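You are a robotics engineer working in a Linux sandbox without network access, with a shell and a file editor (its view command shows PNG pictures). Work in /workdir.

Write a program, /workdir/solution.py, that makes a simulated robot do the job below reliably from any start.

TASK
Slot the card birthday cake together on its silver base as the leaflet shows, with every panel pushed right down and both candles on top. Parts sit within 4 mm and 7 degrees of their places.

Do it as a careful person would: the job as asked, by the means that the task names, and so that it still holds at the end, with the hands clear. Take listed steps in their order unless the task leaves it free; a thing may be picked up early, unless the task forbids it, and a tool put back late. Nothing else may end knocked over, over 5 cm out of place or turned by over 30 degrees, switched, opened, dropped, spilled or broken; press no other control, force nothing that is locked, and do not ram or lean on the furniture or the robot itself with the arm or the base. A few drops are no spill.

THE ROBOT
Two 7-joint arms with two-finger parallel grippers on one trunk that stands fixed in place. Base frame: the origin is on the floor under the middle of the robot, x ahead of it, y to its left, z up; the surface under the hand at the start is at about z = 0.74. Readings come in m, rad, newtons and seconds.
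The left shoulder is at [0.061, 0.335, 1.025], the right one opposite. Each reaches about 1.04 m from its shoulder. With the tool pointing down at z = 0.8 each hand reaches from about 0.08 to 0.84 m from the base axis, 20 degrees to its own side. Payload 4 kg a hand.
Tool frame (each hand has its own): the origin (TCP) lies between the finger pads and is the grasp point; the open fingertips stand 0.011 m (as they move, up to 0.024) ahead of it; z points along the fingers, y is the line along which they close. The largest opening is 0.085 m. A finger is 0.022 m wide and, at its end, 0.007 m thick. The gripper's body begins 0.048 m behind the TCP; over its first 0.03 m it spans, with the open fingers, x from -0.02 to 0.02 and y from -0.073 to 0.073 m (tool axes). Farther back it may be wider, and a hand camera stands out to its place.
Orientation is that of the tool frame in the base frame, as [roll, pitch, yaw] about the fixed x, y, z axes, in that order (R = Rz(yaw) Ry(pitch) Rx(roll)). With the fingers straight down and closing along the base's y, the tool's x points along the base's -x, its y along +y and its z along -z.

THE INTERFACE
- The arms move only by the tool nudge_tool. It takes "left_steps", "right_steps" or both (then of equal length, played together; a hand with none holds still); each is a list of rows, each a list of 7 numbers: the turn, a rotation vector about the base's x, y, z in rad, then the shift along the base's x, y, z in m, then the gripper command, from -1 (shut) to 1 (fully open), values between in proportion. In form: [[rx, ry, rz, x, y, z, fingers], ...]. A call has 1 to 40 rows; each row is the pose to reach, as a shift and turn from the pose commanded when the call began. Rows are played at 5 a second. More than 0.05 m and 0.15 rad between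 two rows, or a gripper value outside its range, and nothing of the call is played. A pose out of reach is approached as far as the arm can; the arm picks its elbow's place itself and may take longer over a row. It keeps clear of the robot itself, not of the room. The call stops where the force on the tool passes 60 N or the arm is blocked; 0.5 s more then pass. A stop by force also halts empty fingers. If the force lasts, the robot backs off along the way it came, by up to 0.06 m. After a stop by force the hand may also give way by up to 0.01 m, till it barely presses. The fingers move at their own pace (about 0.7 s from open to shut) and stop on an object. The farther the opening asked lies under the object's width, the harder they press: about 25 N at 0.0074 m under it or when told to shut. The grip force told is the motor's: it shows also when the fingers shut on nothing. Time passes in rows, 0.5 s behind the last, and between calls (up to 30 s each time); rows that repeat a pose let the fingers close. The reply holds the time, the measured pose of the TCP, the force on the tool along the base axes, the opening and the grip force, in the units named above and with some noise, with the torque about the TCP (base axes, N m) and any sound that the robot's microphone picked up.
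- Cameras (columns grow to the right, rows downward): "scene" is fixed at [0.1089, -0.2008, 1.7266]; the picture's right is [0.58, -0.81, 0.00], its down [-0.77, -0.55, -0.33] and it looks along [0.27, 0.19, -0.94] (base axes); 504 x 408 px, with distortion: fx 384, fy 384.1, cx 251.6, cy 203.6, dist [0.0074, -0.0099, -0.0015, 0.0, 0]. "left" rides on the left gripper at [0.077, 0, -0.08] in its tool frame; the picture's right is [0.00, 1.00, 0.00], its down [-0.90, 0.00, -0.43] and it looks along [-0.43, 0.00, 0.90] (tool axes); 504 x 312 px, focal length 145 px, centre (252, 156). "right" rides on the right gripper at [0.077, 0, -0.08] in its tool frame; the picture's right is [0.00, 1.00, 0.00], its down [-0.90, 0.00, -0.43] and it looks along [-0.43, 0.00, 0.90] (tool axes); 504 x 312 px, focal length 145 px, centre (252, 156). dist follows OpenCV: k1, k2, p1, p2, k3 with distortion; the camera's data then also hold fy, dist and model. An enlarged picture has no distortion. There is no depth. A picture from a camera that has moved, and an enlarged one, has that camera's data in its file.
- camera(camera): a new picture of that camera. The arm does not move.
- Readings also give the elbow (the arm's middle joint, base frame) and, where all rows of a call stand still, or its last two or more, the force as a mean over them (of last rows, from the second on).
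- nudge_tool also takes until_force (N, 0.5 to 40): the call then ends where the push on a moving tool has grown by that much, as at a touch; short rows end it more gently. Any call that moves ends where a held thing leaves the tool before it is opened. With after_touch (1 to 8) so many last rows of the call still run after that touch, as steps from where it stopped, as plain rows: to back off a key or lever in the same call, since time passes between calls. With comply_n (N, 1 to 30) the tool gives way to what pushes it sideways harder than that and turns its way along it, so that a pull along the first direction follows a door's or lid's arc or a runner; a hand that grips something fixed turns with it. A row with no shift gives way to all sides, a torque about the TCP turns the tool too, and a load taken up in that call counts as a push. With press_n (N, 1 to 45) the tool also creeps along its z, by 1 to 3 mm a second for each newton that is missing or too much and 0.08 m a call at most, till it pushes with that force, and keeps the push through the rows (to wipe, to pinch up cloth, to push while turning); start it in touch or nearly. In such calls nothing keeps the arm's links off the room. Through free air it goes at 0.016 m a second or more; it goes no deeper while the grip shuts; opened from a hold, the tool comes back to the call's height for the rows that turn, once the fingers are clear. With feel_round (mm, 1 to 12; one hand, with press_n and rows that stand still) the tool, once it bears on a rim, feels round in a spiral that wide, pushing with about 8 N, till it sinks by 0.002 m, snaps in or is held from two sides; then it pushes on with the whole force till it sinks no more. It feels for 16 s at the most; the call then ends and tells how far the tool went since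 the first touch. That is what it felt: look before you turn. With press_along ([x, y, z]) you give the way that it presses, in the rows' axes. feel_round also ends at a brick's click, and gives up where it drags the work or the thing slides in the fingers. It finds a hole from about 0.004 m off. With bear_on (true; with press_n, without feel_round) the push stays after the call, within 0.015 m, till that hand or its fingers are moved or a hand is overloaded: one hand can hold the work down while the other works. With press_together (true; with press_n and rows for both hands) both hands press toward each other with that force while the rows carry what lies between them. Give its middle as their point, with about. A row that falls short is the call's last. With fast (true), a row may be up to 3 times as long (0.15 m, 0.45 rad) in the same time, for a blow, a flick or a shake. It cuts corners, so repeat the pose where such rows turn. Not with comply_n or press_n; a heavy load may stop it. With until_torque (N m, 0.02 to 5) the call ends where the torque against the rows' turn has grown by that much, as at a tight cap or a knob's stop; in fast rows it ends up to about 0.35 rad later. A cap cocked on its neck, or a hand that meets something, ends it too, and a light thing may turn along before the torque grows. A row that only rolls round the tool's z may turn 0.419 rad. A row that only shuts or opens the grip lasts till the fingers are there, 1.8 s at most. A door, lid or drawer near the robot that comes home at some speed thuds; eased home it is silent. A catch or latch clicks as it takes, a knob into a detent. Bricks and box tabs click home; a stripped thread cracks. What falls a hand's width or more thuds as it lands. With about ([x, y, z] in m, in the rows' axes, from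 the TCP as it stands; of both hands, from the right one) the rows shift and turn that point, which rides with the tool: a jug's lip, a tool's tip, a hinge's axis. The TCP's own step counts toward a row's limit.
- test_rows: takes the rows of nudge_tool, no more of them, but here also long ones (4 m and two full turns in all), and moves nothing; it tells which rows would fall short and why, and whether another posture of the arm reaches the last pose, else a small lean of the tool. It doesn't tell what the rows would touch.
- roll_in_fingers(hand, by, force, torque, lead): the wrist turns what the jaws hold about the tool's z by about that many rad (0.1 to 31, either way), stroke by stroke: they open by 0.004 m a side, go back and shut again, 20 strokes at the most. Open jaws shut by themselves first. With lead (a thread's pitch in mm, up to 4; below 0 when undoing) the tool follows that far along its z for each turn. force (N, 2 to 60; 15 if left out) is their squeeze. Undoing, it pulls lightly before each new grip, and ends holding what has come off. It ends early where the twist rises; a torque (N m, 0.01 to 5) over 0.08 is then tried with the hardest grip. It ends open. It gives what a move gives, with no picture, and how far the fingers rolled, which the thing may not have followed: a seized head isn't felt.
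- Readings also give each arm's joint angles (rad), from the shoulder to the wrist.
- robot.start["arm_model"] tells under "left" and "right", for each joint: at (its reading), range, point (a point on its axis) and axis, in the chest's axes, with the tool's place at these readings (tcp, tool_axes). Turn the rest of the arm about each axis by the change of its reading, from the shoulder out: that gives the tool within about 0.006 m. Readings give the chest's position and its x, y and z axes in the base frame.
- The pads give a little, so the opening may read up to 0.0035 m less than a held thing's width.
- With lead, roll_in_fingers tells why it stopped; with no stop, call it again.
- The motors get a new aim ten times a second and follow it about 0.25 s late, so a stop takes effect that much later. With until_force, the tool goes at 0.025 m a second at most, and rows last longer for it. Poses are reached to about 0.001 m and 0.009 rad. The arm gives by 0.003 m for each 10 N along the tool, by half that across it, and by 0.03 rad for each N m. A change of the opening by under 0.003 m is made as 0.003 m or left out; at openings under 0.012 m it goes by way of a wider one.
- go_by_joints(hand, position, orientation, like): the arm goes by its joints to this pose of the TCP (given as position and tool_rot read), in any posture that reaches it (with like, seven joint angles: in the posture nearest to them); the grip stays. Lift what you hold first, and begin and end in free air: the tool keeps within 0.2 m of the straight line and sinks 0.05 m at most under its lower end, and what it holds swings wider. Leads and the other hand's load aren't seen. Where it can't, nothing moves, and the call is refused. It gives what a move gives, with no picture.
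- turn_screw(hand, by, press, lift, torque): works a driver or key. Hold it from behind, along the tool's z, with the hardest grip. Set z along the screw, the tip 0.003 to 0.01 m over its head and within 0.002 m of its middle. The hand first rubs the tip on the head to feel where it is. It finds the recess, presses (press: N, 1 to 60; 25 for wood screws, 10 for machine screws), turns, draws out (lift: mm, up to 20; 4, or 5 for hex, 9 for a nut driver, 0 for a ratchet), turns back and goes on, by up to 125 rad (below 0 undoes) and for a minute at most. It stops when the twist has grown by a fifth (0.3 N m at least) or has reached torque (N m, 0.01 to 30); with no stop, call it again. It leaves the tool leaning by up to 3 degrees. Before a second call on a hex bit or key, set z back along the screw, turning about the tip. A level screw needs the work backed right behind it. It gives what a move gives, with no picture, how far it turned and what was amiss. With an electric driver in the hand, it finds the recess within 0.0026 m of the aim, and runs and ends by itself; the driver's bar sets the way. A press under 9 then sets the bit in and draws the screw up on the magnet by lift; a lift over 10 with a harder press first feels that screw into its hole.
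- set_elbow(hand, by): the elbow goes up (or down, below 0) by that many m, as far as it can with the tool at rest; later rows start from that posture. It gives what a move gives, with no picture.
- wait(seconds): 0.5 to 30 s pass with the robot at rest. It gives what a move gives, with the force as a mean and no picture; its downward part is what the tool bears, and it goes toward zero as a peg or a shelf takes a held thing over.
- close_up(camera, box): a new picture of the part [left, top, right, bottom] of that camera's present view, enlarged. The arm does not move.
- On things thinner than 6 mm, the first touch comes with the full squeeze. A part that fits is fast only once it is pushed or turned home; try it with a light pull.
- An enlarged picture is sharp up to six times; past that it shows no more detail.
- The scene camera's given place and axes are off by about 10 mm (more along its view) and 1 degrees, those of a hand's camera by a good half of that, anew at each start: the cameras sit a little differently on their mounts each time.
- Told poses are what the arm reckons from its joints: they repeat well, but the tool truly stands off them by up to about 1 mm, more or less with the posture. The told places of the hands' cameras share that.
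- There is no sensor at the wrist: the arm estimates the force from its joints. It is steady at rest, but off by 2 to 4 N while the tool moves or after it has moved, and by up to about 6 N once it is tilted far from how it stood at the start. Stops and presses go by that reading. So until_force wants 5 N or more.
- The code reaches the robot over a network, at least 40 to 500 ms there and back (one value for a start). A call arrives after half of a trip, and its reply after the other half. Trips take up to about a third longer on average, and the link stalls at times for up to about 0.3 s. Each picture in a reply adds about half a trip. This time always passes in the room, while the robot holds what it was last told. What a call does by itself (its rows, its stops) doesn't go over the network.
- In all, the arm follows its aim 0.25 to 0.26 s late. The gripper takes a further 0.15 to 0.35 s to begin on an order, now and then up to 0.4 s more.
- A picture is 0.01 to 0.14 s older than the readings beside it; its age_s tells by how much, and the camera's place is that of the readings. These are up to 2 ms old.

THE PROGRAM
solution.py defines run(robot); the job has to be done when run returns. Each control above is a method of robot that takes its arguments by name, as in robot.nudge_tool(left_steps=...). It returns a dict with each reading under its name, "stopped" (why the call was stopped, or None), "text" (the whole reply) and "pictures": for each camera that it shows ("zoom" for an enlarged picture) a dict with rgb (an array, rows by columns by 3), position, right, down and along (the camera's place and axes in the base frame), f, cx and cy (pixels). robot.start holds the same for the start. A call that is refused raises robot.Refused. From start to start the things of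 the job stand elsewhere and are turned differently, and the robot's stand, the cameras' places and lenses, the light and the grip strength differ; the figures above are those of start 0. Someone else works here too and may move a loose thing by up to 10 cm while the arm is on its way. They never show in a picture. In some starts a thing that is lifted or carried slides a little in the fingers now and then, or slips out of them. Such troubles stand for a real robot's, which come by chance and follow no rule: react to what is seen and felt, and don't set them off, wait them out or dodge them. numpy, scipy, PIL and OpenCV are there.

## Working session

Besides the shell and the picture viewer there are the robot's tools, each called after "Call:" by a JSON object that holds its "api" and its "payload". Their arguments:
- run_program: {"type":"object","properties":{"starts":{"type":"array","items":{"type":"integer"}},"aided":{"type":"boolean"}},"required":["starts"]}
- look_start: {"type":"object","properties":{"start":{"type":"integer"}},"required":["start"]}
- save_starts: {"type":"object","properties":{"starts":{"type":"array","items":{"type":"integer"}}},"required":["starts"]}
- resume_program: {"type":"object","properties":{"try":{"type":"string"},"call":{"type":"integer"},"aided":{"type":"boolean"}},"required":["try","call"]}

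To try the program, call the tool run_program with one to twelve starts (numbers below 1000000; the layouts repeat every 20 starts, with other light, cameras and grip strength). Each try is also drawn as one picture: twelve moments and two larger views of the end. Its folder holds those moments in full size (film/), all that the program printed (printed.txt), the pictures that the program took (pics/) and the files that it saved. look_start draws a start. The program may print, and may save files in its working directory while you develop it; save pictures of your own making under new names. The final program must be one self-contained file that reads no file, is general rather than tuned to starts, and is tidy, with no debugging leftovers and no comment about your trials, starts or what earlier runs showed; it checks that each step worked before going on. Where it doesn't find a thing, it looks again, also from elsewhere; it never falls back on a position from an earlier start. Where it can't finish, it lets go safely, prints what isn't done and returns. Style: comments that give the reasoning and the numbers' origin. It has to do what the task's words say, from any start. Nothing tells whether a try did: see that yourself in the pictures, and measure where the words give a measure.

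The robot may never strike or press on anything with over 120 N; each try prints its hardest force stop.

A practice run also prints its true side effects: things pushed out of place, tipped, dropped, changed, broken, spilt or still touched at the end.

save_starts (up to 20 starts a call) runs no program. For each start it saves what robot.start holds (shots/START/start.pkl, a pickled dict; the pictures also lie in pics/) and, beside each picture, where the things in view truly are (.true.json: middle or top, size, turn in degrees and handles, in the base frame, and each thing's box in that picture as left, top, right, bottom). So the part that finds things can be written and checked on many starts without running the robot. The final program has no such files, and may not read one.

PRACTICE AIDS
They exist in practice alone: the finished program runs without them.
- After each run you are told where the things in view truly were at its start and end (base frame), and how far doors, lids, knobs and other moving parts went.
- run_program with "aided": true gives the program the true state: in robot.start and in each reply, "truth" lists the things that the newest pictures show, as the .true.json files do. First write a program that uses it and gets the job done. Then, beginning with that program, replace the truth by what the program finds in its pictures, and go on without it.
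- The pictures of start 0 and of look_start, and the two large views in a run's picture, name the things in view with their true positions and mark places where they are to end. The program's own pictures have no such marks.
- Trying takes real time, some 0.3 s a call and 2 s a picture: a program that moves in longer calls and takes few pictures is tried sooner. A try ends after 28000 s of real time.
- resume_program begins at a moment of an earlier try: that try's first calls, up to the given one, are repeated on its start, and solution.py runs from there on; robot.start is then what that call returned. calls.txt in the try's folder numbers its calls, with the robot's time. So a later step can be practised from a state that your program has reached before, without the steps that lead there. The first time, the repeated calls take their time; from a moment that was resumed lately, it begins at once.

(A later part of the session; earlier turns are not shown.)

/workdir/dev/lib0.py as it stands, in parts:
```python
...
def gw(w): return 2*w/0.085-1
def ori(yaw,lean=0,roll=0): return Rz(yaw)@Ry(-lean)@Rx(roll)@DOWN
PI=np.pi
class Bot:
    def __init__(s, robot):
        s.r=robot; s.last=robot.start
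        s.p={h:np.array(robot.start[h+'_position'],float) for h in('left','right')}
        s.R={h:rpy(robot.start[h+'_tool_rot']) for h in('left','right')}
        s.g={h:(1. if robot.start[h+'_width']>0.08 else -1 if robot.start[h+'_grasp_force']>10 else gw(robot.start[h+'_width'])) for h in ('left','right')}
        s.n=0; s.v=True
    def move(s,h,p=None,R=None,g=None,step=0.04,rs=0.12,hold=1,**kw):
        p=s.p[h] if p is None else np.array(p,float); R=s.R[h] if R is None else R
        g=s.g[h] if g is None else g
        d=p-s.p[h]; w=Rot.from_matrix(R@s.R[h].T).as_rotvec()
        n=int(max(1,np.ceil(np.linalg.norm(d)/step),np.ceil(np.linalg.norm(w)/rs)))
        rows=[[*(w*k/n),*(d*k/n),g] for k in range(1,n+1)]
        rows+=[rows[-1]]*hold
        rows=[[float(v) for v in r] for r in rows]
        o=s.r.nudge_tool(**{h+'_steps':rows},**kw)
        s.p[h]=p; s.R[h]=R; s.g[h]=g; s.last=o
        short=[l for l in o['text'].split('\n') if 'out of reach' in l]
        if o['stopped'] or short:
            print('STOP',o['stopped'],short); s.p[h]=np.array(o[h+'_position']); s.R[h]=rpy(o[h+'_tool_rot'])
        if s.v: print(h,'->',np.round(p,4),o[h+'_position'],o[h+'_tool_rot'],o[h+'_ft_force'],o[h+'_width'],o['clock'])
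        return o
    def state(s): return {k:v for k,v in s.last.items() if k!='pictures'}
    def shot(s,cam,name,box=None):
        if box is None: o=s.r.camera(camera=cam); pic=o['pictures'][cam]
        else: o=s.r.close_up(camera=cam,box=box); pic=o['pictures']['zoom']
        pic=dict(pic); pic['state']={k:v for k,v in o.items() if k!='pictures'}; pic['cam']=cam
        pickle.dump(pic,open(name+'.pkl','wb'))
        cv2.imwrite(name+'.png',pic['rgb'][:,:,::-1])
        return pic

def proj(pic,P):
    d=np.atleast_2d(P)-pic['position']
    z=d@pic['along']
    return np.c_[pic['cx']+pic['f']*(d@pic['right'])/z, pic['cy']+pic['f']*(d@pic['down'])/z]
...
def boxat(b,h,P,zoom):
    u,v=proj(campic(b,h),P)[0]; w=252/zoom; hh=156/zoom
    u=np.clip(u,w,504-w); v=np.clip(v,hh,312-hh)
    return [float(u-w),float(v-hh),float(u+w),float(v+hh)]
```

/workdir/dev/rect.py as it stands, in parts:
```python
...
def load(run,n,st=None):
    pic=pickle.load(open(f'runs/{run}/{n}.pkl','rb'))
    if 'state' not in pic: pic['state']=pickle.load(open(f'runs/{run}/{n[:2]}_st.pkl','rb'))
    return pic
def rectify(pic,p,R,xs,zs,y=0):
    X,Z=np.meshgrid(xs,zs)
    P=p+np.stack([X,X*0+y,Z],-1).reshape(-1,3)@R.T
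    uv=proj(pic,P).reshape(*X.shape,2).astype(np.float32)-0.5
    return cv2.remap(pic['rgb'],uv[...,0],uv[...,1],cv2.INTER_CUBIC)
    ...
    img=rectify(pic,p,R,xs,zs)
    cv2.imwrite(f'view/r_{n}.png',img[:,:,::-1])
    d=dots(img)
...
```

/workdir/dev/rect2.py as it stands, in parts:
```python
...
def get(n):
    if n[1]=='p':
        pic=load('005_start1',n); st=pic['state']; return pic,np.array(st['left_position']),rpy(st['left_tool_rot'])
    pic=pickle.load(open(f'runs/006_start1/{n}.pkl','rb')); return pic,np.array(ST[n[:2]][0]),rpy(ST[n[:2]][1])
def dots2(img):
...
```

```bash
cd /workdir; python3 -c "
import pickle
for i in range(20):
    s=pickle.load(open(f'shots/{i}/start.pkl','rb'))
    print(i,[(c,p['f'],p['cx'],p['cy'],p.get('dist') is not None,p['rgb'].shape[:2]) for c,p in s['pictures'].items()])
" | head -20; cat > dev/e7.py <<'EOF'
def run(robot):
    b=Bot(robot); b.v=False
    h='left'; RL=ori(PI/2)
    def tr(o,*names): return [(t['name'],t['centre'],t['yaw'],t['tilt']) for t in o.get('truth',[]) if any(n in t['name'] for n in names)]
    def rep(tag,o): print(tag,'cmd',np.round(b.p[h],4),o[h+'_position'],o[h+'_tool_rot'],o[h+'_ft_force'],o[h+'_ft_torque'],[l for l in o['text'].split('\n') if 'sound' in l or 'hear' in l])
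    b.move('right',[0.45,-0.3,1.1])
    x,y=0.5525,0.305
    b.move(h,[x,y,0.95],RL,gw(0.025))
    zg=0.847+0.024-0.014
    b.move(h,[x,y,zg],step=0.025)
    o=b.move(h,g=-1,hold=4); rep('grip',o)
    b.move(h,[x,y,0.9],step=0.01)
    zc=zg+0.012
    b.move(h,[0.465,0.015,0.9])
    o=b.move(h,[0.465,0.015,zc+0.003],step=0.01); rep('hover',o)
    b.shot(h,'hov',[189,40,315,200])
    for dx in np.arange(-1.8,1.81,0.2):
        o=b.move(h,[0.465+dx*1e-3,0.015,zc+0.002],hold=0); 
        f0=o[h+'_ft_force']
        o=b.move(h,[0.465+dx*1e-3,0.015,zc-0.002],step=0.001,hold=2); rep(f'{dx:.1f} {f0}',o)
        o=b.move(h,[0.465+dx*1e-3,0.015,zc+0.002],hold=0)
    o=robot.camera(camera='scene'); print(tr(o,'base','tall pink'))
EOF
cat dev/lib0.py dev/e7.py > solution.py
```

```text
0 [('scene', 384.0, 251.6, 203.6, True, (408, 504)), ('right', 144.6, 252.0, 156.0, False, (312, 504)), ('left', 144.6, 252.0, 156.0, False, (312, 504))]
1 [('scene', 429.2, 251.6, 203.6, True, (408, 504)), ('right', 144.6, 252.0, 156.0, False, (312, 504)), ('left', 144.6, 252.0, 156.0, False, (312, 504))]
2 [('scene', 368.7, 251.6, 203.6, True, (408, 504)), ('right', 144.6, 252.0, 156.0, False, (312, 504)), ('left', 144.6, 252.0, 156.0, False, (312, 504))]
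3 [('scene', 479.1, 251.6, 203.6, True, (408, 504)), ('right', 144.6, 252.0, 156.0, False, (312, 504)), ('left', 144.6, 252.0, 156.0, False, (312, 504))]
4 [('scene', 425.1, 251.6, 203.6, True, (408, 504)), ('right', 144.6, 252.0, 156.0, False, (312, 504)), ('left', 144.6, 252.0, 156.0, False, (312, 504))]
5 [('scene', 460.6, 251.6, 203.6, True, (408, 504)), ('right', 144.6, 252.0, 156.0, False, (312, 504)), ('left', 144.6, 252.0, 156.0, False, (312, 504))]
6 [('scene', 441.7, 251.6, 203.6, True, (408, 504)), ('right', 144.6, 252.0, 156.0, False, (312, 504)), ('left', 144.6, 252.0, 156.0, False, (312, 504))]
7 [('scene', 401.5, 251.6, 203.6, True, (408, 504)), ('right', 144.6, 252.0, 156.0, False, (312, 504)), ('left', 144.6, 252.0, 156.0, False, (312, 504))]
8 [('scene', 394.5, 251.6, 203.6, True, (408, 504)), ('right', 144.6, 252.0, 156.0, False, (312, 504)), ('left', 144.6, 252.0, 156.0, False, (312, 504))]
9 [('scene', 387.0, 251.6, 203.6, True, (408, 504)), ('right', 144.6, 252.0, 156.0, False, (312, 504)), ('left', 144.6, 252.0, 156.0, False, (312, 504))]
10 [('scene', 387.2, 251.6, 203.6, True, (408, 504)), ('right', 144.6, 252.0, 156.0, False, (312, 504)), ('left', 144.6, 252.0, 156.0, False, (312, 504))]
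11 [('scene', 411.1, 251.6, 203.6, True, (408, 504)), ('right', 144.6, 252.0, 156.0, False, (312, 504)), ('left', 144.6, 252.0, 156.0, False, (312, 504))]
12 [('scene', 370.3, 251.6, 203.6, True, (408, 504)), ('right', 144.6, 252.0, 156.0, False, (312, 504)), ('left', 144.6, 252.0, 156.0, False, (312, 504))]
13 [('scene', 411.4, 251.6, 203.6, True, (408, 504)), ('right', 144.6, 252.0, 156.0, False, (312, 504)), ('left', 144.6, 252.0, 156.0, False, (312, 504))]
14 [('scene', 430.7, 251.6, 203.6, True, (408, 504)), ('right', 144.6, 252.0, 156.0, False, (312, 504)), ('left', 144.6, 252.0, 156.0, False, (312, 504))]
15 [('scene', 404.6, 251.6, 203.6, True, (408, 504)), ('right', 144.6, 252.0, 156.0, False, (312, 504)), ('left', 144.6, 252.0, 156.0, False, (312, 504))]
16 [('scene', 545.6, 251.6, 203.6, True, (408, 504)), ('right', 144.6, 252.0, 156.0, False, (312, 504)), ('left', 144.6, 252.0, 156.0, False, (312, 504))]
17 [('scene', 545.6, 251.6, 203.6, True, (408, 504)), ('right', 144.6, 252.0, 156.0, False, (312, 504)), ('left', 144.6, 252.0, 156.0, False, (312, 504))]
18 [('scene', 449.1, 251.6, 203.6, True, (408, 504)), ('right', 144.6, 252.0, 156.0, False, (312, 504)), ('left', 144.6, 252.0, 156.0, False, (312, 504))]
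19 [('scene', 460.2, 251.6, 203.6, True, (408, 504)), ('right', 144.6, 252.0, 156.0, False, (312, 504)), ('left', 144.6, 252.0, 156.0, False, (312, 504))]
```

Call:
{"api": "run_program", "payload": {"starts": [1], "aided": true}}

```text
start 1: the program ran to its end; ended at 81 s after 66 calls; force stops 0; side effects: cake pink2 is still touched; picture: runs/008_start1/film.png
truly, at the start (base frame, m): low pink card panel middle [0.328, 0.305, 0.771], turned -90.0 degrees; medium pink card panel middle [0.497, 0.305, 0.785], turned -90.0 degrees; tall pink card panel middle [0.553, 0.305, 0.798], turned -90.0 degrees; medium pink card panel middle [0.441, 0.305, 0.785], turned -90.0 degrees; low pink card panel middle [0.384, 0.305, 0.771], turned -90.0 degrees; low cream card panel middle [0.384, -0.275, 0.767], turned -90.0 degrees; medium cream card panel middle [0.44, -0.275, 0.781], turned -90.0 degrees; tall cream card panel middle [0.552, -0.275, 0.794], turned -90.0 degrees; medium cream card panel middle [0.496, -0.275, 0.781], turned -90.0 degrees; low cream card panel middle [0.328, -0.275, 0.767], turned -90.0 degrees; card candle middle [0.325, 0.055, 0.777], turned -90.0 degrees; card candle middle [0.325, -0.025, 0.777], turned -90.0 degrees; slotted silver base middle [0.465, 0.015, 0.756], turned -90.0 degrees; blue project board middle [0.44, 0.015, 0.751], turned -90.0 degrees; birthday cake leaflet middle [0.76, 0.061, 0.873], turned -88.0 degrees
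truly, at the end (base frame, m): low pink card panel middle [0.328, 0.305, 0.771], turned -90.0 degrees; medium pink card panel middle [0.497, 0.305, 0.785], turned -90.0 degrees; tall pink card panel middle [0.467, 0.016, 0.813], turned -90.0 degrees; medium pink card panel middle [0.441, 0.305, 0.785], turned -90.0 degrees; low pink card panel middle [0.384, 0.305, 0.771], turned -90.0 degrees; low cream card panel middle [0.384, -0.275, 0.767], turned -90.0 degrees; medium cream card panel middle [0.44, -0.275, 0.781], turned -90.0 degrees; tall cream card panel middle [0.552, -0.275, 0.794], turned -90.0 degrees; medium cream card panel middle [0.496, -0.275, 0.781], turned -90.0 degrees; low cream card panel middle [0.328, -0.275, 0.767], turned -90.0 degrees; card candle middle [0.325, 0.055, 0.777], turned -90.0 degrees; card candle middle [0.325, -0.025, 0.777], turned -90.0 degrees; slotted silver base middle [0.465, 0.015, 0.756], turned -90.0 degrees; blue project board middle [0.44, 0.015, 0.751], turned -90.0 degrees; birthday cake leaflet middle [0.76, 0.061, 0.873], turned -88.0 degrees
.571] [-1.5, 2.6, 4.5] [-0.19, -0.01, 0.02] []
-1.4 [0.5, 0.7, 0.8] cmd [0.4636 0.015  0.867 ] [0.4641, 0.015, 0.8691] [-3.14, -0.002, -1.571] [1.2, 1.4, 4.1] [-0.06, 0.34, 0.02] []
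-1.2 [0.3, 0.1, 0.0] cmd [0.4638 0.015  0.867 ] [0.464, 0.0147, 0.867] [-3.138, -0.002, -1.573] [0.6, -0.3, -0.2] [0.06, 0.08, 0.08] []
-1.0 [0.2, -0.1, -0.9] cmd [0.464 0.015 0.867] [0.4643, 0.0149, 0.8671] [-3.14, -0.002, -1.571] [0.4, 0.6, -0.4] [-0.1, 0.08, 0.1] []
-0.8 [0.9, -1.1, -1.1] cmd [0.4642 0.015  0.867 ] [0.4641, 0.0154, 0.8671] [-3.14, -0.002, -1.571] [-1.0, -0.1, 0.2] [-0.02, -0.19, -0.01] []
-0.6 [-0.9, 0.3, -1.6] cmd [0.4644 0.015  0.867 ] [0.4643, 0.015, 0.867] [-3.14, -0.002, -1.571] [0.0, -0.2, -1.4] [0.04, -0.03, -0.05] []
-0.4 [-1.0, 0.3, -1.0] cmd [0.4646 0.015  0.867 ] [0.4647, 0.0151, 0.8672] [-3.14, -0.002, -1.571] [0.2, 0.5, -0.2] [-0.05, 0.0, 0.06] []
-0.2 [-0.9, 0.3, -0.5] cmd [0.4648 0.015  0.867 ] [0.4645, 0.0152, 0.8671] [-3.14, -0.002, -1.571] [-0.7, -0.1, 0.5] [-0.08, -0.09, 0.05] []
-0.0 [0.1, 0.7, -0.6] cmd [0.465 0.015 0.867] [0.4646, 0.0151, 0.8668] [-3.14, -0.002, -1.571] [-0.5, 0.1, 0.6] [-0.12, -0.07, 0.0] []
0.2 [0.2, 0.4, -0.5] cmd [0.4652 0.015  0.867 ] [0.4655, 0.0145, 0.869] [-3.14, -0.002, -1.571] [-0.4, 0.5, 2.6] [-0.03, 0.02, 0.01] []
0.4 [0.2, 1.2, -1.1] cmd [0.4654 0.015  0.867 ] [0.4651, 0.0149, 0.8672] [-3.14, -0.002, -1.571] [-0.6, 1.8, -1.2] [-0.25, 0.01, 0.01] []
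0.6 [-1.4, 2.2, -1.2] cmd [0.4656 0.015  0.867 ] [0.4656, 0.0143, 0.8691] [-3.14, -0.002, -1.571] [-0.5, 0.6, 3.6] [0.13, 0.12, -0.01] []
0.8 [-0.1, -1.1, 0.1] cmd [0.4658 0.015  0.867 ] [0.4658, 0.0145, 0.8668] [-3.141, -0.002, -1.573] [-0.8, 1.0, -1.0] [-0.06, 0.08, -0.07] []
1.0 [-0.5, 1.3, -1.5] cmd [0.466 0.015 0.867] [0.4666, 0.015, 0.869] [-3.138, -0.002, -1.573] [-1.3, 1.0, 3.1] [-0.09, -0.06, -0.1] []
1.2 [-0.1, -0.4, -1.0] cmd [0.4662 0.015  0.867 ] [0.467, 0.0148, 0.869] [-3.14, -0.002, -1.571] [-0.9, 1.7, 3.5] [-0.05, 0.0, -0.03] []
1.4 [-0.8, 0.1, -0.4] cmd [0.4664 0.015  0.867 ] [0.467, 0.0148, 0.869] [-3.14, -0.002, -1.571] [-0.3, 0.9, 4.1] [-0.03, 0.17, -0.09] []
1.6 [0.7, 0.2, -0.3] cmd [0.4666 0.015  0.867 ] [0.4669, 0.0152, 0.8691] [-3.14, -0.002, -1.571] [0.7, 1.2, 3.5] [-0.1, 0.31, -0.01] []
1.8 [0.6, 1.1, -0.7] cmd [0.4668 0.015  0.867 ] [0.4674, 0.0151, 0.8692] [-3.14, -0.002, -1.571] [-0.1, 0.8, 4.2] [-0.04, 0.19, 0.01] []
[('tall pink card panel', [0.467, 0.016, 0.813], -90.0, 0), ('slotted silver base', [0.465, 0.015, 0.756], -90.0, 0)]
```

```bash
cd /workdir; cat > dev/rect3.py <<'EOF'
import sys; sys.path.insert(0,'dev')
from rect2 import *
xs=np.arange(-0.085,0.085,1e-4); zs=np.arange(0.0,0.12,1e-4)
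# shift the camera along its line of sight until the bottom tier's dots have the pitch W/n
W={'t':148/14,'m':135.3/13,'l':91.9/9}
outs=[]
for n,H in [('tp_0',97),('tp_1',97),('tp_2',97),('mp_0',71),('lp_1',43),('tc_0',88),('tc_1',88),('mc_0',62),('lc_1',34),('ca_1',54)]:
    pic,p,R=get(n)
    if n[1]=='p': y={'t':0,'m':0,'l':0}[n[0]]
    s_=1 if n[1]=='p' else -1
    y0=0
    if n not in('tp_2','ca_1','tp_1','tc_1'):
      for it in range(3):
        img=rectify(pic,p,R,xs,zs,y0); d=dots2(img)*0.1
        e=d[d[:,1]>d[:,1].max()-5]; x=np.sort(e[:,0]); k=np.round((x-x[0])/10); pit=np.polyfit(k,x,1)[0]
        dist=abs((pic['position']-p)@R[:,1])+abs(y0)
        y0+=s_*dist*(W[n[0]]/pit-1)
      last=y0
    else: y0=last
    img=rectify(pic,p,R,xs,zs,y0); d=dots2(img)*0.1
    print(n,'y0',round(y0*1e3,2))
    if len(d):
      for z in np.unique(np.round((d[:,1]-d[:,1].min())/26)):
        e=d[np.round((d[:,1]-d[:,1].min())/26)==z]; x=np.sort(e[:,0]); k=np.round((x-x[0])/10)
        print('   z',e[:,1].mean().round(2),'pitch',np.polyfit(k,x,1)[0].round(3),'mid',((x[0]+x[-1])/2-85).round(2))
    cv2.imwrite(f'view/r_{n}.png',img[:,:,::-1])
def grid(n,x0,x1,z0,z1,k=1.5):
    im=cv2.imread(f'view/r_{n}.png')[int(z0*10):int(z1*10),int((x0+85)*10):int((x1+85)*10)]
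    im=cv2.resize(im,None,fx=k,fy=k,interpolation=cv2.INTER_CUBIC)
    for x in range(x0,x1):
        cv2.line(im,(int((x-x0)*10*k),0),(int((x-x0)*10*k),12 if x%5 else im.shape[0]),(0,160,0),1)
        if x%5==0: cv2.putText(im,str(x),(int((x-x0)*10*k)+2,26),0,0.45,(0,0,0),1)
    for z in range(z0,z1):
        cv2.line(im,(0,int((z-z0)*10*k)),(12 if z%5 else im.shape[1],int((z-z0)*10*k)),(0,160,0),1)
        if z%5==0: cv2.putText(im,str(z),(14,int((z-z0)*10*k)-2),0,0.45,(0,0,0),1)
    return im
a=grid('tp_2',-60,30,10,68); b=grid('tp_1',-82,8,68,118)
c=grid('ca_1',-15,15,10,68); d=grid('lc_1',-50,-20,5,55)
cv2.imwrite('view/a.png',np.hstack([np.vstack([a,b]),np.vstack([c,d])]))
EOF
python3 dev/rect3.py
```

```text
tp_0 y0 50.56
   z 40.81 pitch 9.198 mid -4.16
   z 71.42 pitch 9.691 mid -4.21
   z 104.26 pitch 9.701 mid 8.08
tp_1 y0 50.56
   z 71.41 pitch 10.051 mid -15.94
   z 104.34 pitch 9.732 mid -16.52
tp_2 y0 50.56
   z 40.76 pitch 9.19 mid -4.18
   z 71.32 pitch 9.734 mid -10.12
mp_0 y0 12.6
   z 33.91 pitch 10.292 mid -2.56
   z 62.04 pitch 10.408 mid -2.78
lp_1 y0 12.53
   z 34.34 pitch 10.211 mid -3.05
tc_0 y0 -43.94
 ** On entry to DLASCL parameter number  4 had an illegal value
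numpy/lib/_polynomial_impl.py:674: RuntimeWarning: invalid value encountered in divide
  lhs /= scale
Traceback (most recent call last):
  File "/workdir/dev/rect3.py", line 25, in <module>
    print('   z',e[:,1].mean().round(2),'pitch',np.polyfit(k,x,1)[0].round(3),'mid',((x[0]+x[-1])/2-85).round(2))
                                                ~~~~~~~~~~^^^^^^^
numpy.linalg.LinAlgError: SVD did not converge in Linear Least Squares
```

View /workdir/view/a.png

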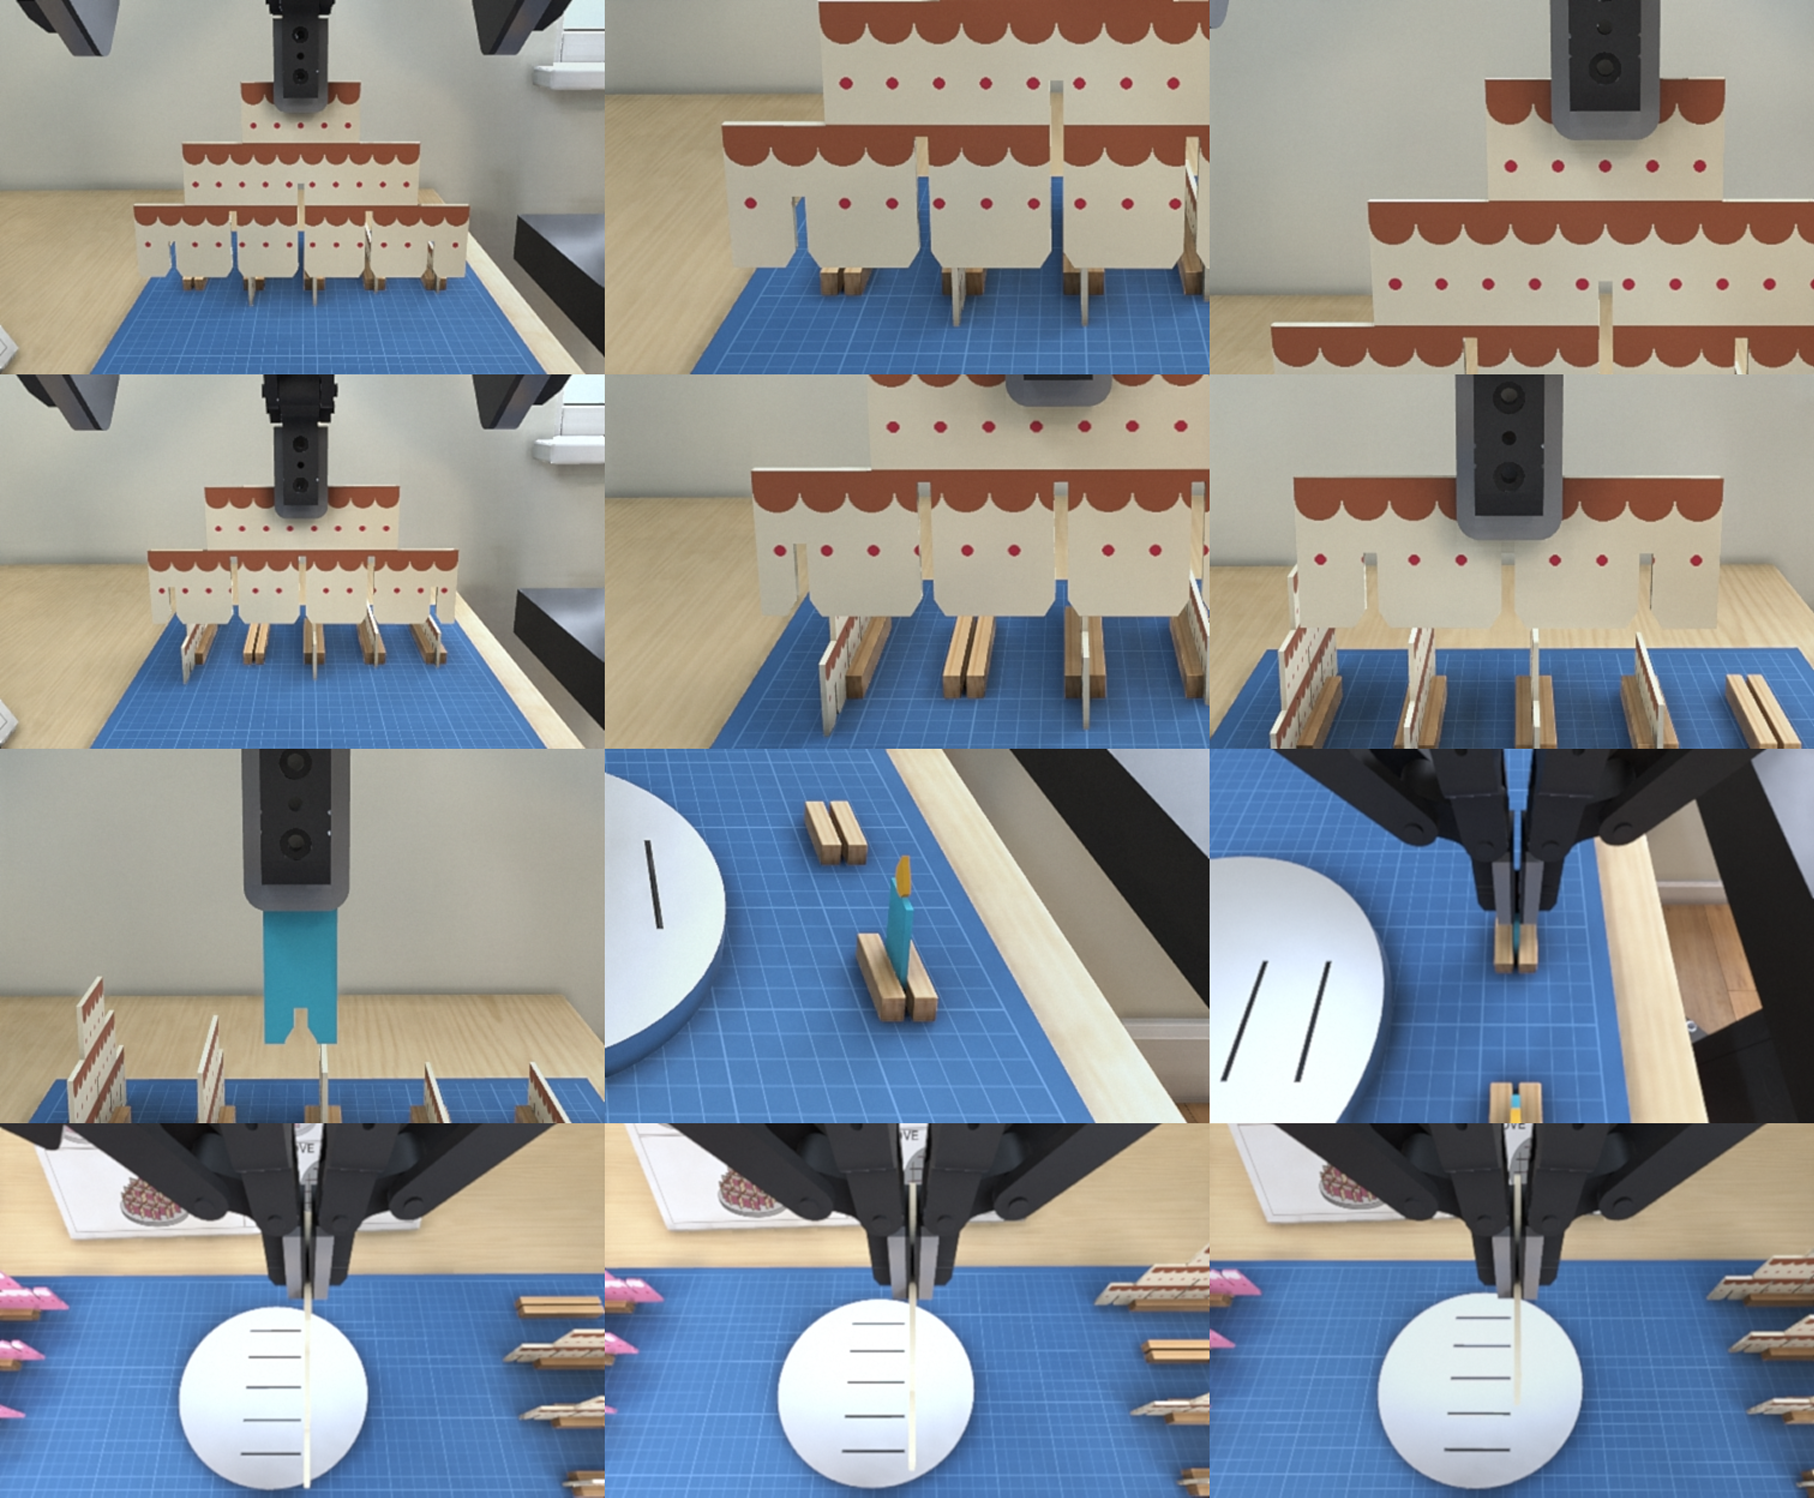

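```bash
cd /workdir; cat > dev/rect3.py <<'EOF'
import sys; sys.path.insert(0,'dev')
from rect2 import *
xs=np.arange(-0.085,0.085,1e-4); zs=np.arange(0.0,0.12,1e-4)
TW={'t':[148,102,50],'m':[135.3,82.5],'l':[91.9]}; TN={'t':[14,10,5],'m':[13,8],'l':[9]}
FR={}
for n in ['tp_0','mp_0','lp_1','tc_0','mc_0','lc_1']:
    pic,p,R=get(n)
    d=dots2(rectify(pic,p,R,xs,zs))*1e-4+[-0.085,0]
    uv=proj(pic,p+np.c_[d[:,0],0*d[:,0],d[:,1]]@R.T)
    tier=np.round((d[:,1].max()-d[:,1])/0.026).astype(int)
    sc=0.943 if n[1]=='p' else 0.971; x0=-0.003 if n[1]=='p' else 0.0003
    pit=np.array([TW[n[0]][t]/TN[n[0]][t] for t in tier])*1e-3; N=np.array([TN[n[0]][t] for t in tier])
    k=np.round((d[:,0]-x0)/sc/pit+(N-1)/2)-(N-1)/2
    def f(q):
        Rq=R@Rot.from_rotvec(q[3:6]).as_matrix(); zz=np.r_[0,q[6:8]][tier]; pp=pit*np.r_[1,q[8:10]][tier]
        P=p+R@q[:3]+np.c_[k*pp,0*k,zz]@Rq.T
        return np.r_[(proj(pic,P)-uv).ravel(),q[3:6]*[30,3,3],(q[6:8]-[-.028,-.054])*1,(q[8:]-1)*.1]
    r=least_squares(f,[x0,0,d[:,1].max(),0,0,0,-.028,-.054,1,1]); q=r.x
    print(n,np.round(q[:3]*1e3,2),np.round(q[3:6],4),np.round(q[6:8]*1e3,2),q[8:].round(4),'rms',np.sqrt(np.mean(r.fun**2)).round(3))
    FR[n[:2]]=(p+R@q[:3],R@Rot.from_rotvec(q[3:6]).as_matrix(),q)
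def grid(n,x0,x1,z0,z1,k=15):
    pic,p,R=get(n)
    if n[:2] in FR: p,R,_=FR[n[:2]]
    else: p=p+R@[FR['lc'][2][0],FR['lc'][2][1],0.05]
    im=rectify(pic,p,R,(x0+(np.arange((x1-x0)*k)+.5)/k)*1e-3,(z0+(np.arange((z1-z0)*k)+.5)/k)*1e-3)[:,:,::-1].copy()
    ov=im.copy()
    for x in range(x0,x1):
        cv2.line(ov,((x-x0)*k,0),((x-x0)*k,12 if x%5 else im.shape[0]),(0,160,0),1)
        if x%5==0: cv2.putText(ov,str(x),((x-x0)*k+2,26),0,0.45,(0,0,0),1)
    for z in range(z0,z1):
        cv2.line(ov,(0,(z-z0)*k),(12 if z%5 else im.shape[1],(z-z0)*k),(0,160,0),1)
        if z%5==0: cv2.putText(ov,str(z),(14,(z-z0)*k-2),0,0.45,(0,0,0),1)
    return cv2.addWeighted(im,.4,ov,.6,0)
a=grid('tp_2',-60,30,-78,-20); b=grid('tp_1',-82,8,-22,28)
c=grid('ca_1',-15,15,-38,20); d=grid('lc_1',-50,-20,-25,25)
cv2.imwrite('view/a.png',np.hstack([np.vstack([a,b]),np.vstack([c,d])]))
EOF
python3 dev/rect3.py
```

```text
tp_0 [-3.31 12.25 88.55] [0.     0.0003 0.0147] [-28.05 -54.16] [0.998  0.9974] rms 0.075
mp_0 [-2.54 12.61 62.04] [ 0.     -0.002   0.0135] [-28.13 -54.  ] [0.998 1.   ] rms 0.049
lp_1 [-2.96 12.55 34.35] [ 0.     -0.0029  0.0125] [-28. -54.] [1. 1.] rms 0.066
tc_0 [ 0.4  -6.27 84.52] [0.0001 0.0045 0.0084] [-27.98 -54.  ] [0.9999 1.0014] rms 0.086
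mc_0 [ 0.39 -6.37 58.12] [0.     0.0048 0.0061] [-28.14 -54.  ] [0.9999 1.    ] rms 0.048
lc_1 [ 0.08 -6.19 30.54] [0.     0.0044 0.0063] [-28. -54.] [1. 1.] rms 0.034
```

View /workdir/view/a.png

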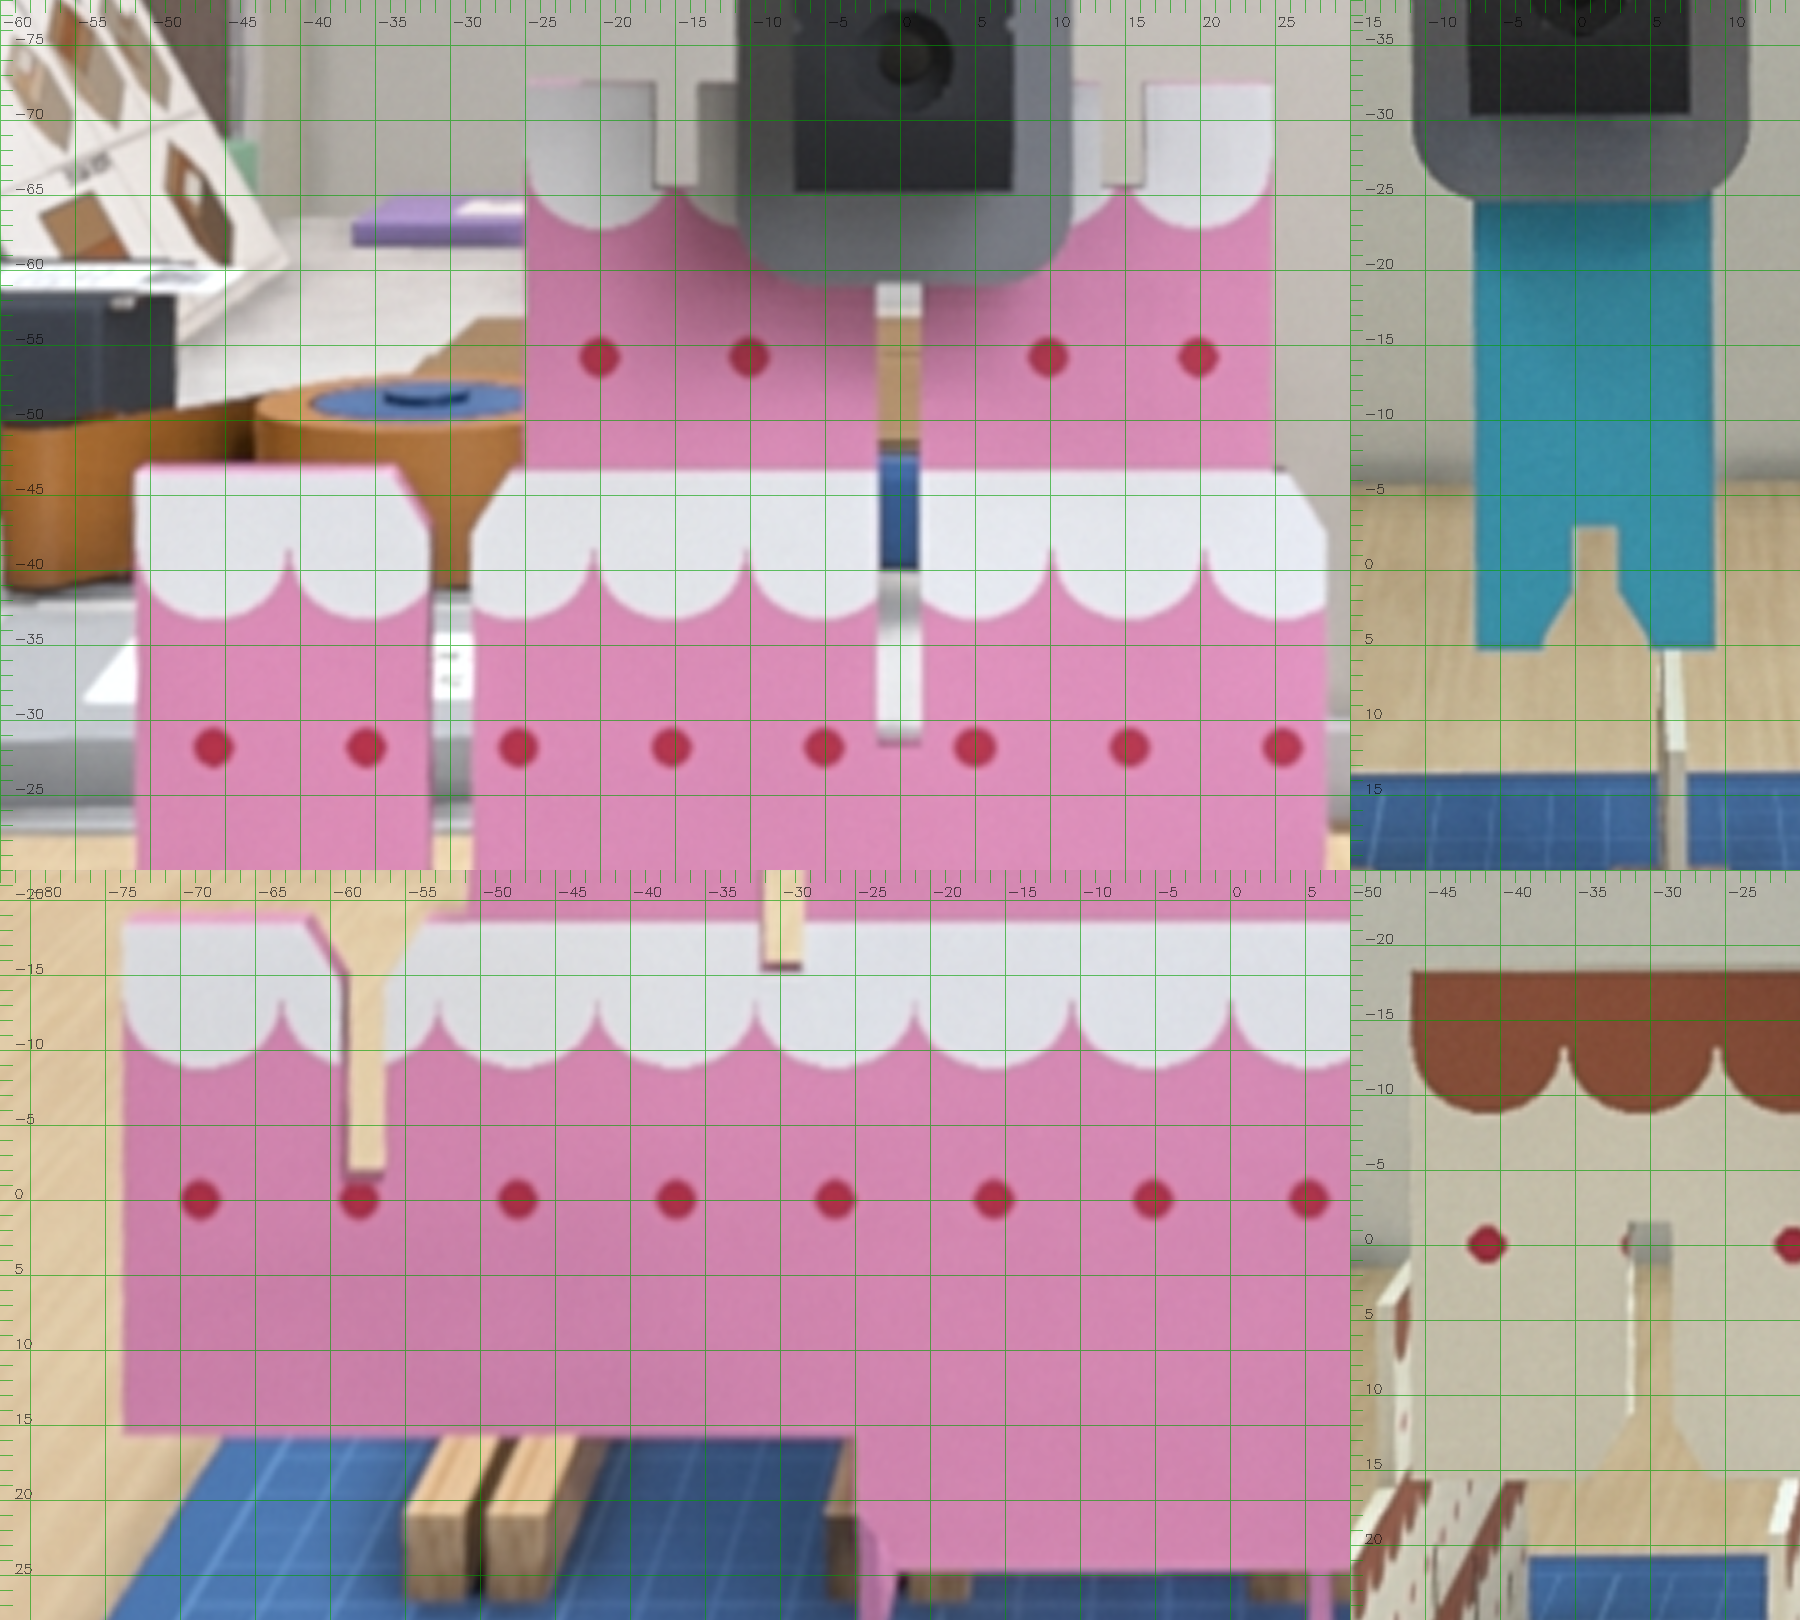

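```bash
cd /workdir; cat > dev/e8.py <<'EOF'
PICS=True
def run(robot):
    b=Bot(robot); b.v=False
    T=robot.start['truth']
    def find(n): return sorted([np.array(t['centre']) for t in T if t['name'].startswith(n)],key=lambda c:(-c[0],c[1]))
    B=find('slotted')[0]; B[2]=0.762
    def tr(o,*names): return [(t['name'][:11],t['centre'],t['yaw'],t['tilt']) for t in o.get('truth',[]) if any(n in t['name'] for n in names)]
    def rep(h,tag,o): print(' ',tag,'cmd',np.round(b.p[h],4),o[h+'_position'],o[h+'_ft_force'],o[h+'_width'],[l for l in o['text'].split('\n') if not l.startswith(('left','right','chest','clock'))])
    def shot(h,n,P,z):
        if PICS:
            pic=b.shot(h,n,boxat(b,h,P,z)); pic['state']=b.state(); pickle.dump(pic,open(n+'.pkl','wb'))
    def park(h):
        s=1 if h=='left' else -1
        b.move(h,[B[0],B[1]+s*0.3,1.02],ori(s*PI/2))
    park('left');park('right')
    for h,s in (('right',-1),('left',1)):
        if PICS:
            for k,(yaw,lean,z) in enumerate([(90,0,0.86),(0,0,0.85),(90,0.4,0.89),(180,0,0.85)]):
                R=ori(s*np.radians(yaw),lean)
                b.move(h,[B[0],B[1],z] if lean else np.r_[B[:2],z]-R[:,0]*0.012,R)
                shot(h,f'cal_{h}{k}',B,2)
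            b.move(h,R=ori(s*PI/2)); park(h)
    def observe(o):
        s=1 if o=='left' else -1
        b.move(o,[B[0],B[1]+s*0.3,1.05],ori(s*PI)); b.move(o,R=ori(s*1.5*PI))
        b.move(o,[B[0],B[1]+s*0.17,0.99],ori(s*1.5*PI,0.7))
        shot(o,f'obs_{o}',B,2.5)
    def unobserve(o):
        s=1 if o=='left' else -1
        b.move(o,[B[0],B[1]+s*0.3,1.05],ori(s*1.5*PI)); b.move(o,R=ori(s*PI)); park(o)
    n=[0]
    def part(h,c,H,tab,off,depth,target,yaw,catch,name):
        # H: height above its seat plane; target: seat point
        n[0]+=1; name=f'{n[0]:02d}{name}'; print(name,c)
        o_='left' if h=='right' else 'right'
        s=1 if h=='left' else -1
        R=ori(s*PI/2); top=0.75+tab+H
        g=np.r_[c[:2],top+0.024-depth]-R[:,0]*off
        b.move(h,[b.p[h][0],b.p[h][1],0.95])
        b.move(h,[g[0]+0.07,g[1]+s*0.01,top+0.07],R,gw(0.022)); shot(h,name+'_pre',np.r_[c[:2],top-0.03],2)
        b.move(h,[g[0],g[1],top+0.04])
        b.move(h,g,step=0.015)
        o=b.move(h,g=-1,hold=3); rep(h,'grip',o)
        b.move(h,g+[0,0,0.02],step=0.01)
        up=H+0.024-depth
        b.move(h,[g[0],g[1],0.87+up+tab])
        o=b.move(h,[B[0],B[1],0.87+up+tab],ori(0)); rep(h,'insp',o)
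        shot(o_,name+'_obs',[B[0],B[1],0.87+(H+tab)/2],3.2)
        print('  ',[x for x in tr(o,'card') if x[1][2]>0.83 or x[3]>3], tr(o,'base'))
        R=ori(yaw); p=np.array(target)+[0,0,up]-R[:,0]*off
        b.move(h,[p[0],p[1],0.87+up+tab],R)
        o=b.move(h,p+[0,0,catch+0.004],step=0.02); rep(h,'hover',o)
        shot(h,name+'_hov',B,1.6)
        for k,d in enumerate([0,-.6,.6,-1.2,1.2,-0.3,0.3,-1.8,1.8,-.9,.9]):
            q=p+R[:,1]*d*1e-3
            if k: b.move(h,q+[0,0,catch+0.002],hold=0)
            o=b.move(h,q+[0,0,catch-0.003],step=0.002,hold=2); rep(h,f'try{d}',o)
            if o[h+'_position'][2]<q[2]+catch-0.002: break
        o=b.move(h,q+[0,0,0.002],step=0.004,hold=0,until_force=10); rep(h,'down',o)
        o=b.move(h,q+[0,0,-0.004],step=0.002,hold=2); rep(h,'press',o)
        o=b.move(h,q+[0,0,0],hold=0)
        o=b.move(h,g=gw(0.014),hold=2); rep(h,'open',o)
        b.move(h,q+[0,0,0.04],step=0.02)
        side=np.sign((np.array(target)-B)@R[:,1]+1e-4)
        o=b.move(h,np.r_[q[:2],max(0.9,q[2]+0.04)]+R[:,1]*0.08*side)
        shot(h,name+'_post',np.array(target)+[0,0,H/2],1.8)
        print('  ',[x for x in tr(o,'card','base') if np.hypot(*(np.array(x[1])-B)[:2])<0.09])
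    observe('right')
    for c,H,dx,nm in zip(find('tall pink')+find('medium pink')+find('low pink'),[.088,.062,.062,.034,.034],[0,.03,-.03,.058,-.058],['tp','mp','mp','lp','lp']):
        part('left',c,H,0.009,0,0.012,B+[dx,0,0],PI/2,0.009,nm)
    b.move('left',[b.p['left'][0],b.p['left'][1],1.0]); park('left')
    unobserve('right'); observe('left')
    for c,H,dy,nm in zip(find('tall cream')+find('medium cream')+find('low cream'),[.088,.062,.062,.034,.034],[0,.03,-.03,.058,-.058],['tc','mc','mc','lc','lc']):
        part('right',c,H,0,0.015,0.011,B+[0,dy,0],0,H,nm)
    for c,dy in zip(find('card candle'),[.015,-.015]):
        part('right',c,0.054,0,0,0.026,B+[0,dy,0.088-0.015],0,0.007,'ca')
    b.move('right',[B[0],B[1]-0.2,1.0])
    shot('left','final',B+[0,0,0.04],3)
EOF
cat dev/lib0.py dev/e8.py > solution.py
```

```text
(no output)
```

Call:
{"api": "run_program", "payload": {"starts": [1], "aided": true}}

```text
start 1: the program ran to its end; ended at 480 s after 329 calls; force stops 0; side effects: none; picture: runs/009_start1/film.png
truly, at the start (base frame, m): low pink card panel middle [0.328, 0.305, 0.771], turned -90.0 degrees; medium pink card panel middle [0.497, 0.305, 0.785], turned -90.0 degrees; tall pink card panel middle [0.553, 0.305, 0.798], turned -90.0 degrees; medium pink card panel middle [0.441, 0.305, 0.785], turned -90.0 degrees; low pink card panel middle [0.384, 0.305, 0.771], turned -90.0 degrees; low cream card panel middle [0.384, -0.275, 0.767], turned -90.0 degrees; medium cream card panel middle [0.44, -0.275, 0.781], turned -90.0 degrees; tall cream card panel middle [0.552, -0.275, 0.794], turned -90.0 degrees; medium cream card panel middle [0.496, -0.275, 0.781], turned -90.0 degrees; low cream card panel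 middle [0.328, -0.275, 0.767], turned -90.0 degrees; card candle middle [0.325, 0.055, 0.777], turned -90.0 degrees; card candle middle [0.325, -0.025, 0.777], turned -90.0 degrees; slotted silver base middle [0.465, 0.015, 0.756], turned -90.0 degrees; blue project board middle [0.44, 0.015, 0.751], turned -90.0 degrees; birthday cake leaflet middle [0.76, 0.061, 0.873], turned -88.0 degrees
truly, at the end (base frame, m): low pink card panel middle [0.406, 0.015, 0.774], turned -90.0 degrees; medium pink card panel middle [0.494, 0.014, 0.788], turned -90.0 degrees; tall pink card panel middle [0.464, 0.014, 0.801], turned -90.0 degrees; medium pink card panel middle [0.434, 0.014, 0.788], turned -90.0 degrees; low pink card panel middle [0.522, 0.015, 0.774], turned -90.0 degrees; low cream card panel middle [0.465, 0.073, 0.779], turned 0.0 degrees; medium cream card panel middle [0.464, -0.015, 0.793], turned 0.0 degrees; tall cream card panel middle [0.464, 0.015, 0.806], turned 0.0 degrees; medium cream card panel middle [0.465, 0.045, 0.793], turned 0.0 degrees; low cream card panel middle [0.464, -0.044, 0.779], turned 0.0 degrees; card candle middle [0.464, 0.0, 0.862], turned 0.0 degrees; card candle middle [0.464, 0.029, 0.862], turned -1.0 degrees; slotted silver base middle [0.464, 0.015, 0.756], turned -90.0 degrees; blue project board middle [0.44, 0.015, 0.751], turned -90.0 degrees; birthday cake leaflet middle [0.76, 0.061, 0.873], turned -88.0 degrees
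0.03  0.891] [0.4646, 0.03, 0.8903] [0.1, 1.4, -0.2] 0.0024 ['stops so far: 2']
  down cmd [0.465 0.03  0.889] [0.4646, 0.0301, 0.8884] [0.4, 1.4, -0.9] 0.0024 ['stops so far: 2']
  press cmd [0.465 0.03  0.883] [0.4647, 0.0299, 0.8863] [0.0, 1.7, 5.6] 0.0024 ['stops so far: 2']
  open cmd [0.465 0.03  0.887] [0.4648, 0.0298, 0.8864] [-0.1, 1.6, -0.9] 0.0141 ['stops so far: 2']
   [('low pink ca', [0.406, 0.015, 0.774], -90.0, 0), ('medium pink', [0.494, 0.014, 0.788], -90.0, 0), ('tall pink c', [0.464, 0.015, 0.801], -90.0, 0), ('medium pink', [0.434, 0.014, 0.788], -90.0, 0), ('low pink ca', [0.522, 0.015, 0.774], -90.0, 0), ('low cream c', [0.465, 0.073, 0.779], 0.0, 1), ('medium crea', [0.464, -0.015, 0.793], 0.0, 1), ('tall cream ', [0.464, 0.015, 0.806], 0.0, 0), ('medium crea', [0.464, 0.045, 0.793], 0.0, 0), ('low cream c', [0.464, -0.044, 0.779], 0.0, 1), ('card candle', [0.464, 0.029, 0.862], 0.0, 0), ('slotted sil', [0.464, 0.015, 0.756], -90.0, 0)]
12ca [0.325 0.055 0.777]
  grip cmd [0.325 0.055 0.802] [0.3254, 0.0546, 0.8018] [2.9, 0.6, 0.8] 0.0024 ['stops so far: 2']
  insp cmd [0.465 0.015 0.922] [0.4645, 0.0149, 0.9209] [-0.1, 1.2, -1.1] 0.0024 ['stops so far: 2']
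   [('card candle', [0.464, 0.015, 0.896], 0.0, 1), ('card candle', [0.464, 0.029, 0.862], 0.0, 0)] [('slotted sil', [0.464, 0.015, 0.756], -90.0, 0)]
  hover cmd [0.465 0.    0.898] [0.4645, -0.0005, 0.8972] [-0.3, 0.1, 0.1] 0.0024 ['stops so far: 2']
  try0 cmd [0.465 0.    0.891] [0.4646, -0.0003, 0.8903] [0.3, 1.0, 0.1] 0.0024 ['stops so far: 2']
  down cmd [0.465 0.    0.889] [0.4645, -0.0004, 0.8881] [-0.3, 0.9, -0.5] 0.0024 ['stops so far: 2']
  press cmd [0.465 0.    0.883] [0.4654, -0.0003, 0.8863] [-0.3, 0.0, 6.8] 0.0024 ['stops so far: 2']
  open cmd [0.465 0.    0.887] [0.4642, -0.0002, 0.8865] [-0.2, 0.9, -0.7] 0.0141 ['stops so far: 2']
   [('low pink ca', [0.406, 0.015, 0.774], -90.0, 0), ('medium pink', [0.494, 0.014, 0.788], -90.0, 0), ('tall pink c', [0.464, 0.014, 0.801], -90.0, 0), ('medium pink', [0.434, 0.014, 0.788], -90.0, 0), ('low pink ca', [0.522, 0.015, 0.774], -90.0, 0), ('low cream c', [0.465, 0.073, 0.779], 0.0, 1), ('medium crea', [0.464, -0.015, 0.793], 0.0, 1), ('tall cream ', [0.464, 0.015, 0.806], 0.0, 0), ('medium crea', [0.465, 0.045, 0.793], 0.0, 0), ('low cream c', [0.464, -0.044, 0.779], 0.0, 0), ('card candle', [0.464, 0.0, 0.862], 0.0, 0), ('card candle', [0.464, 0.029, 0.862], -1.0, 0), ('slotted sil', [0.464, 0.015, 0.756], -90.0, 0)]
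```

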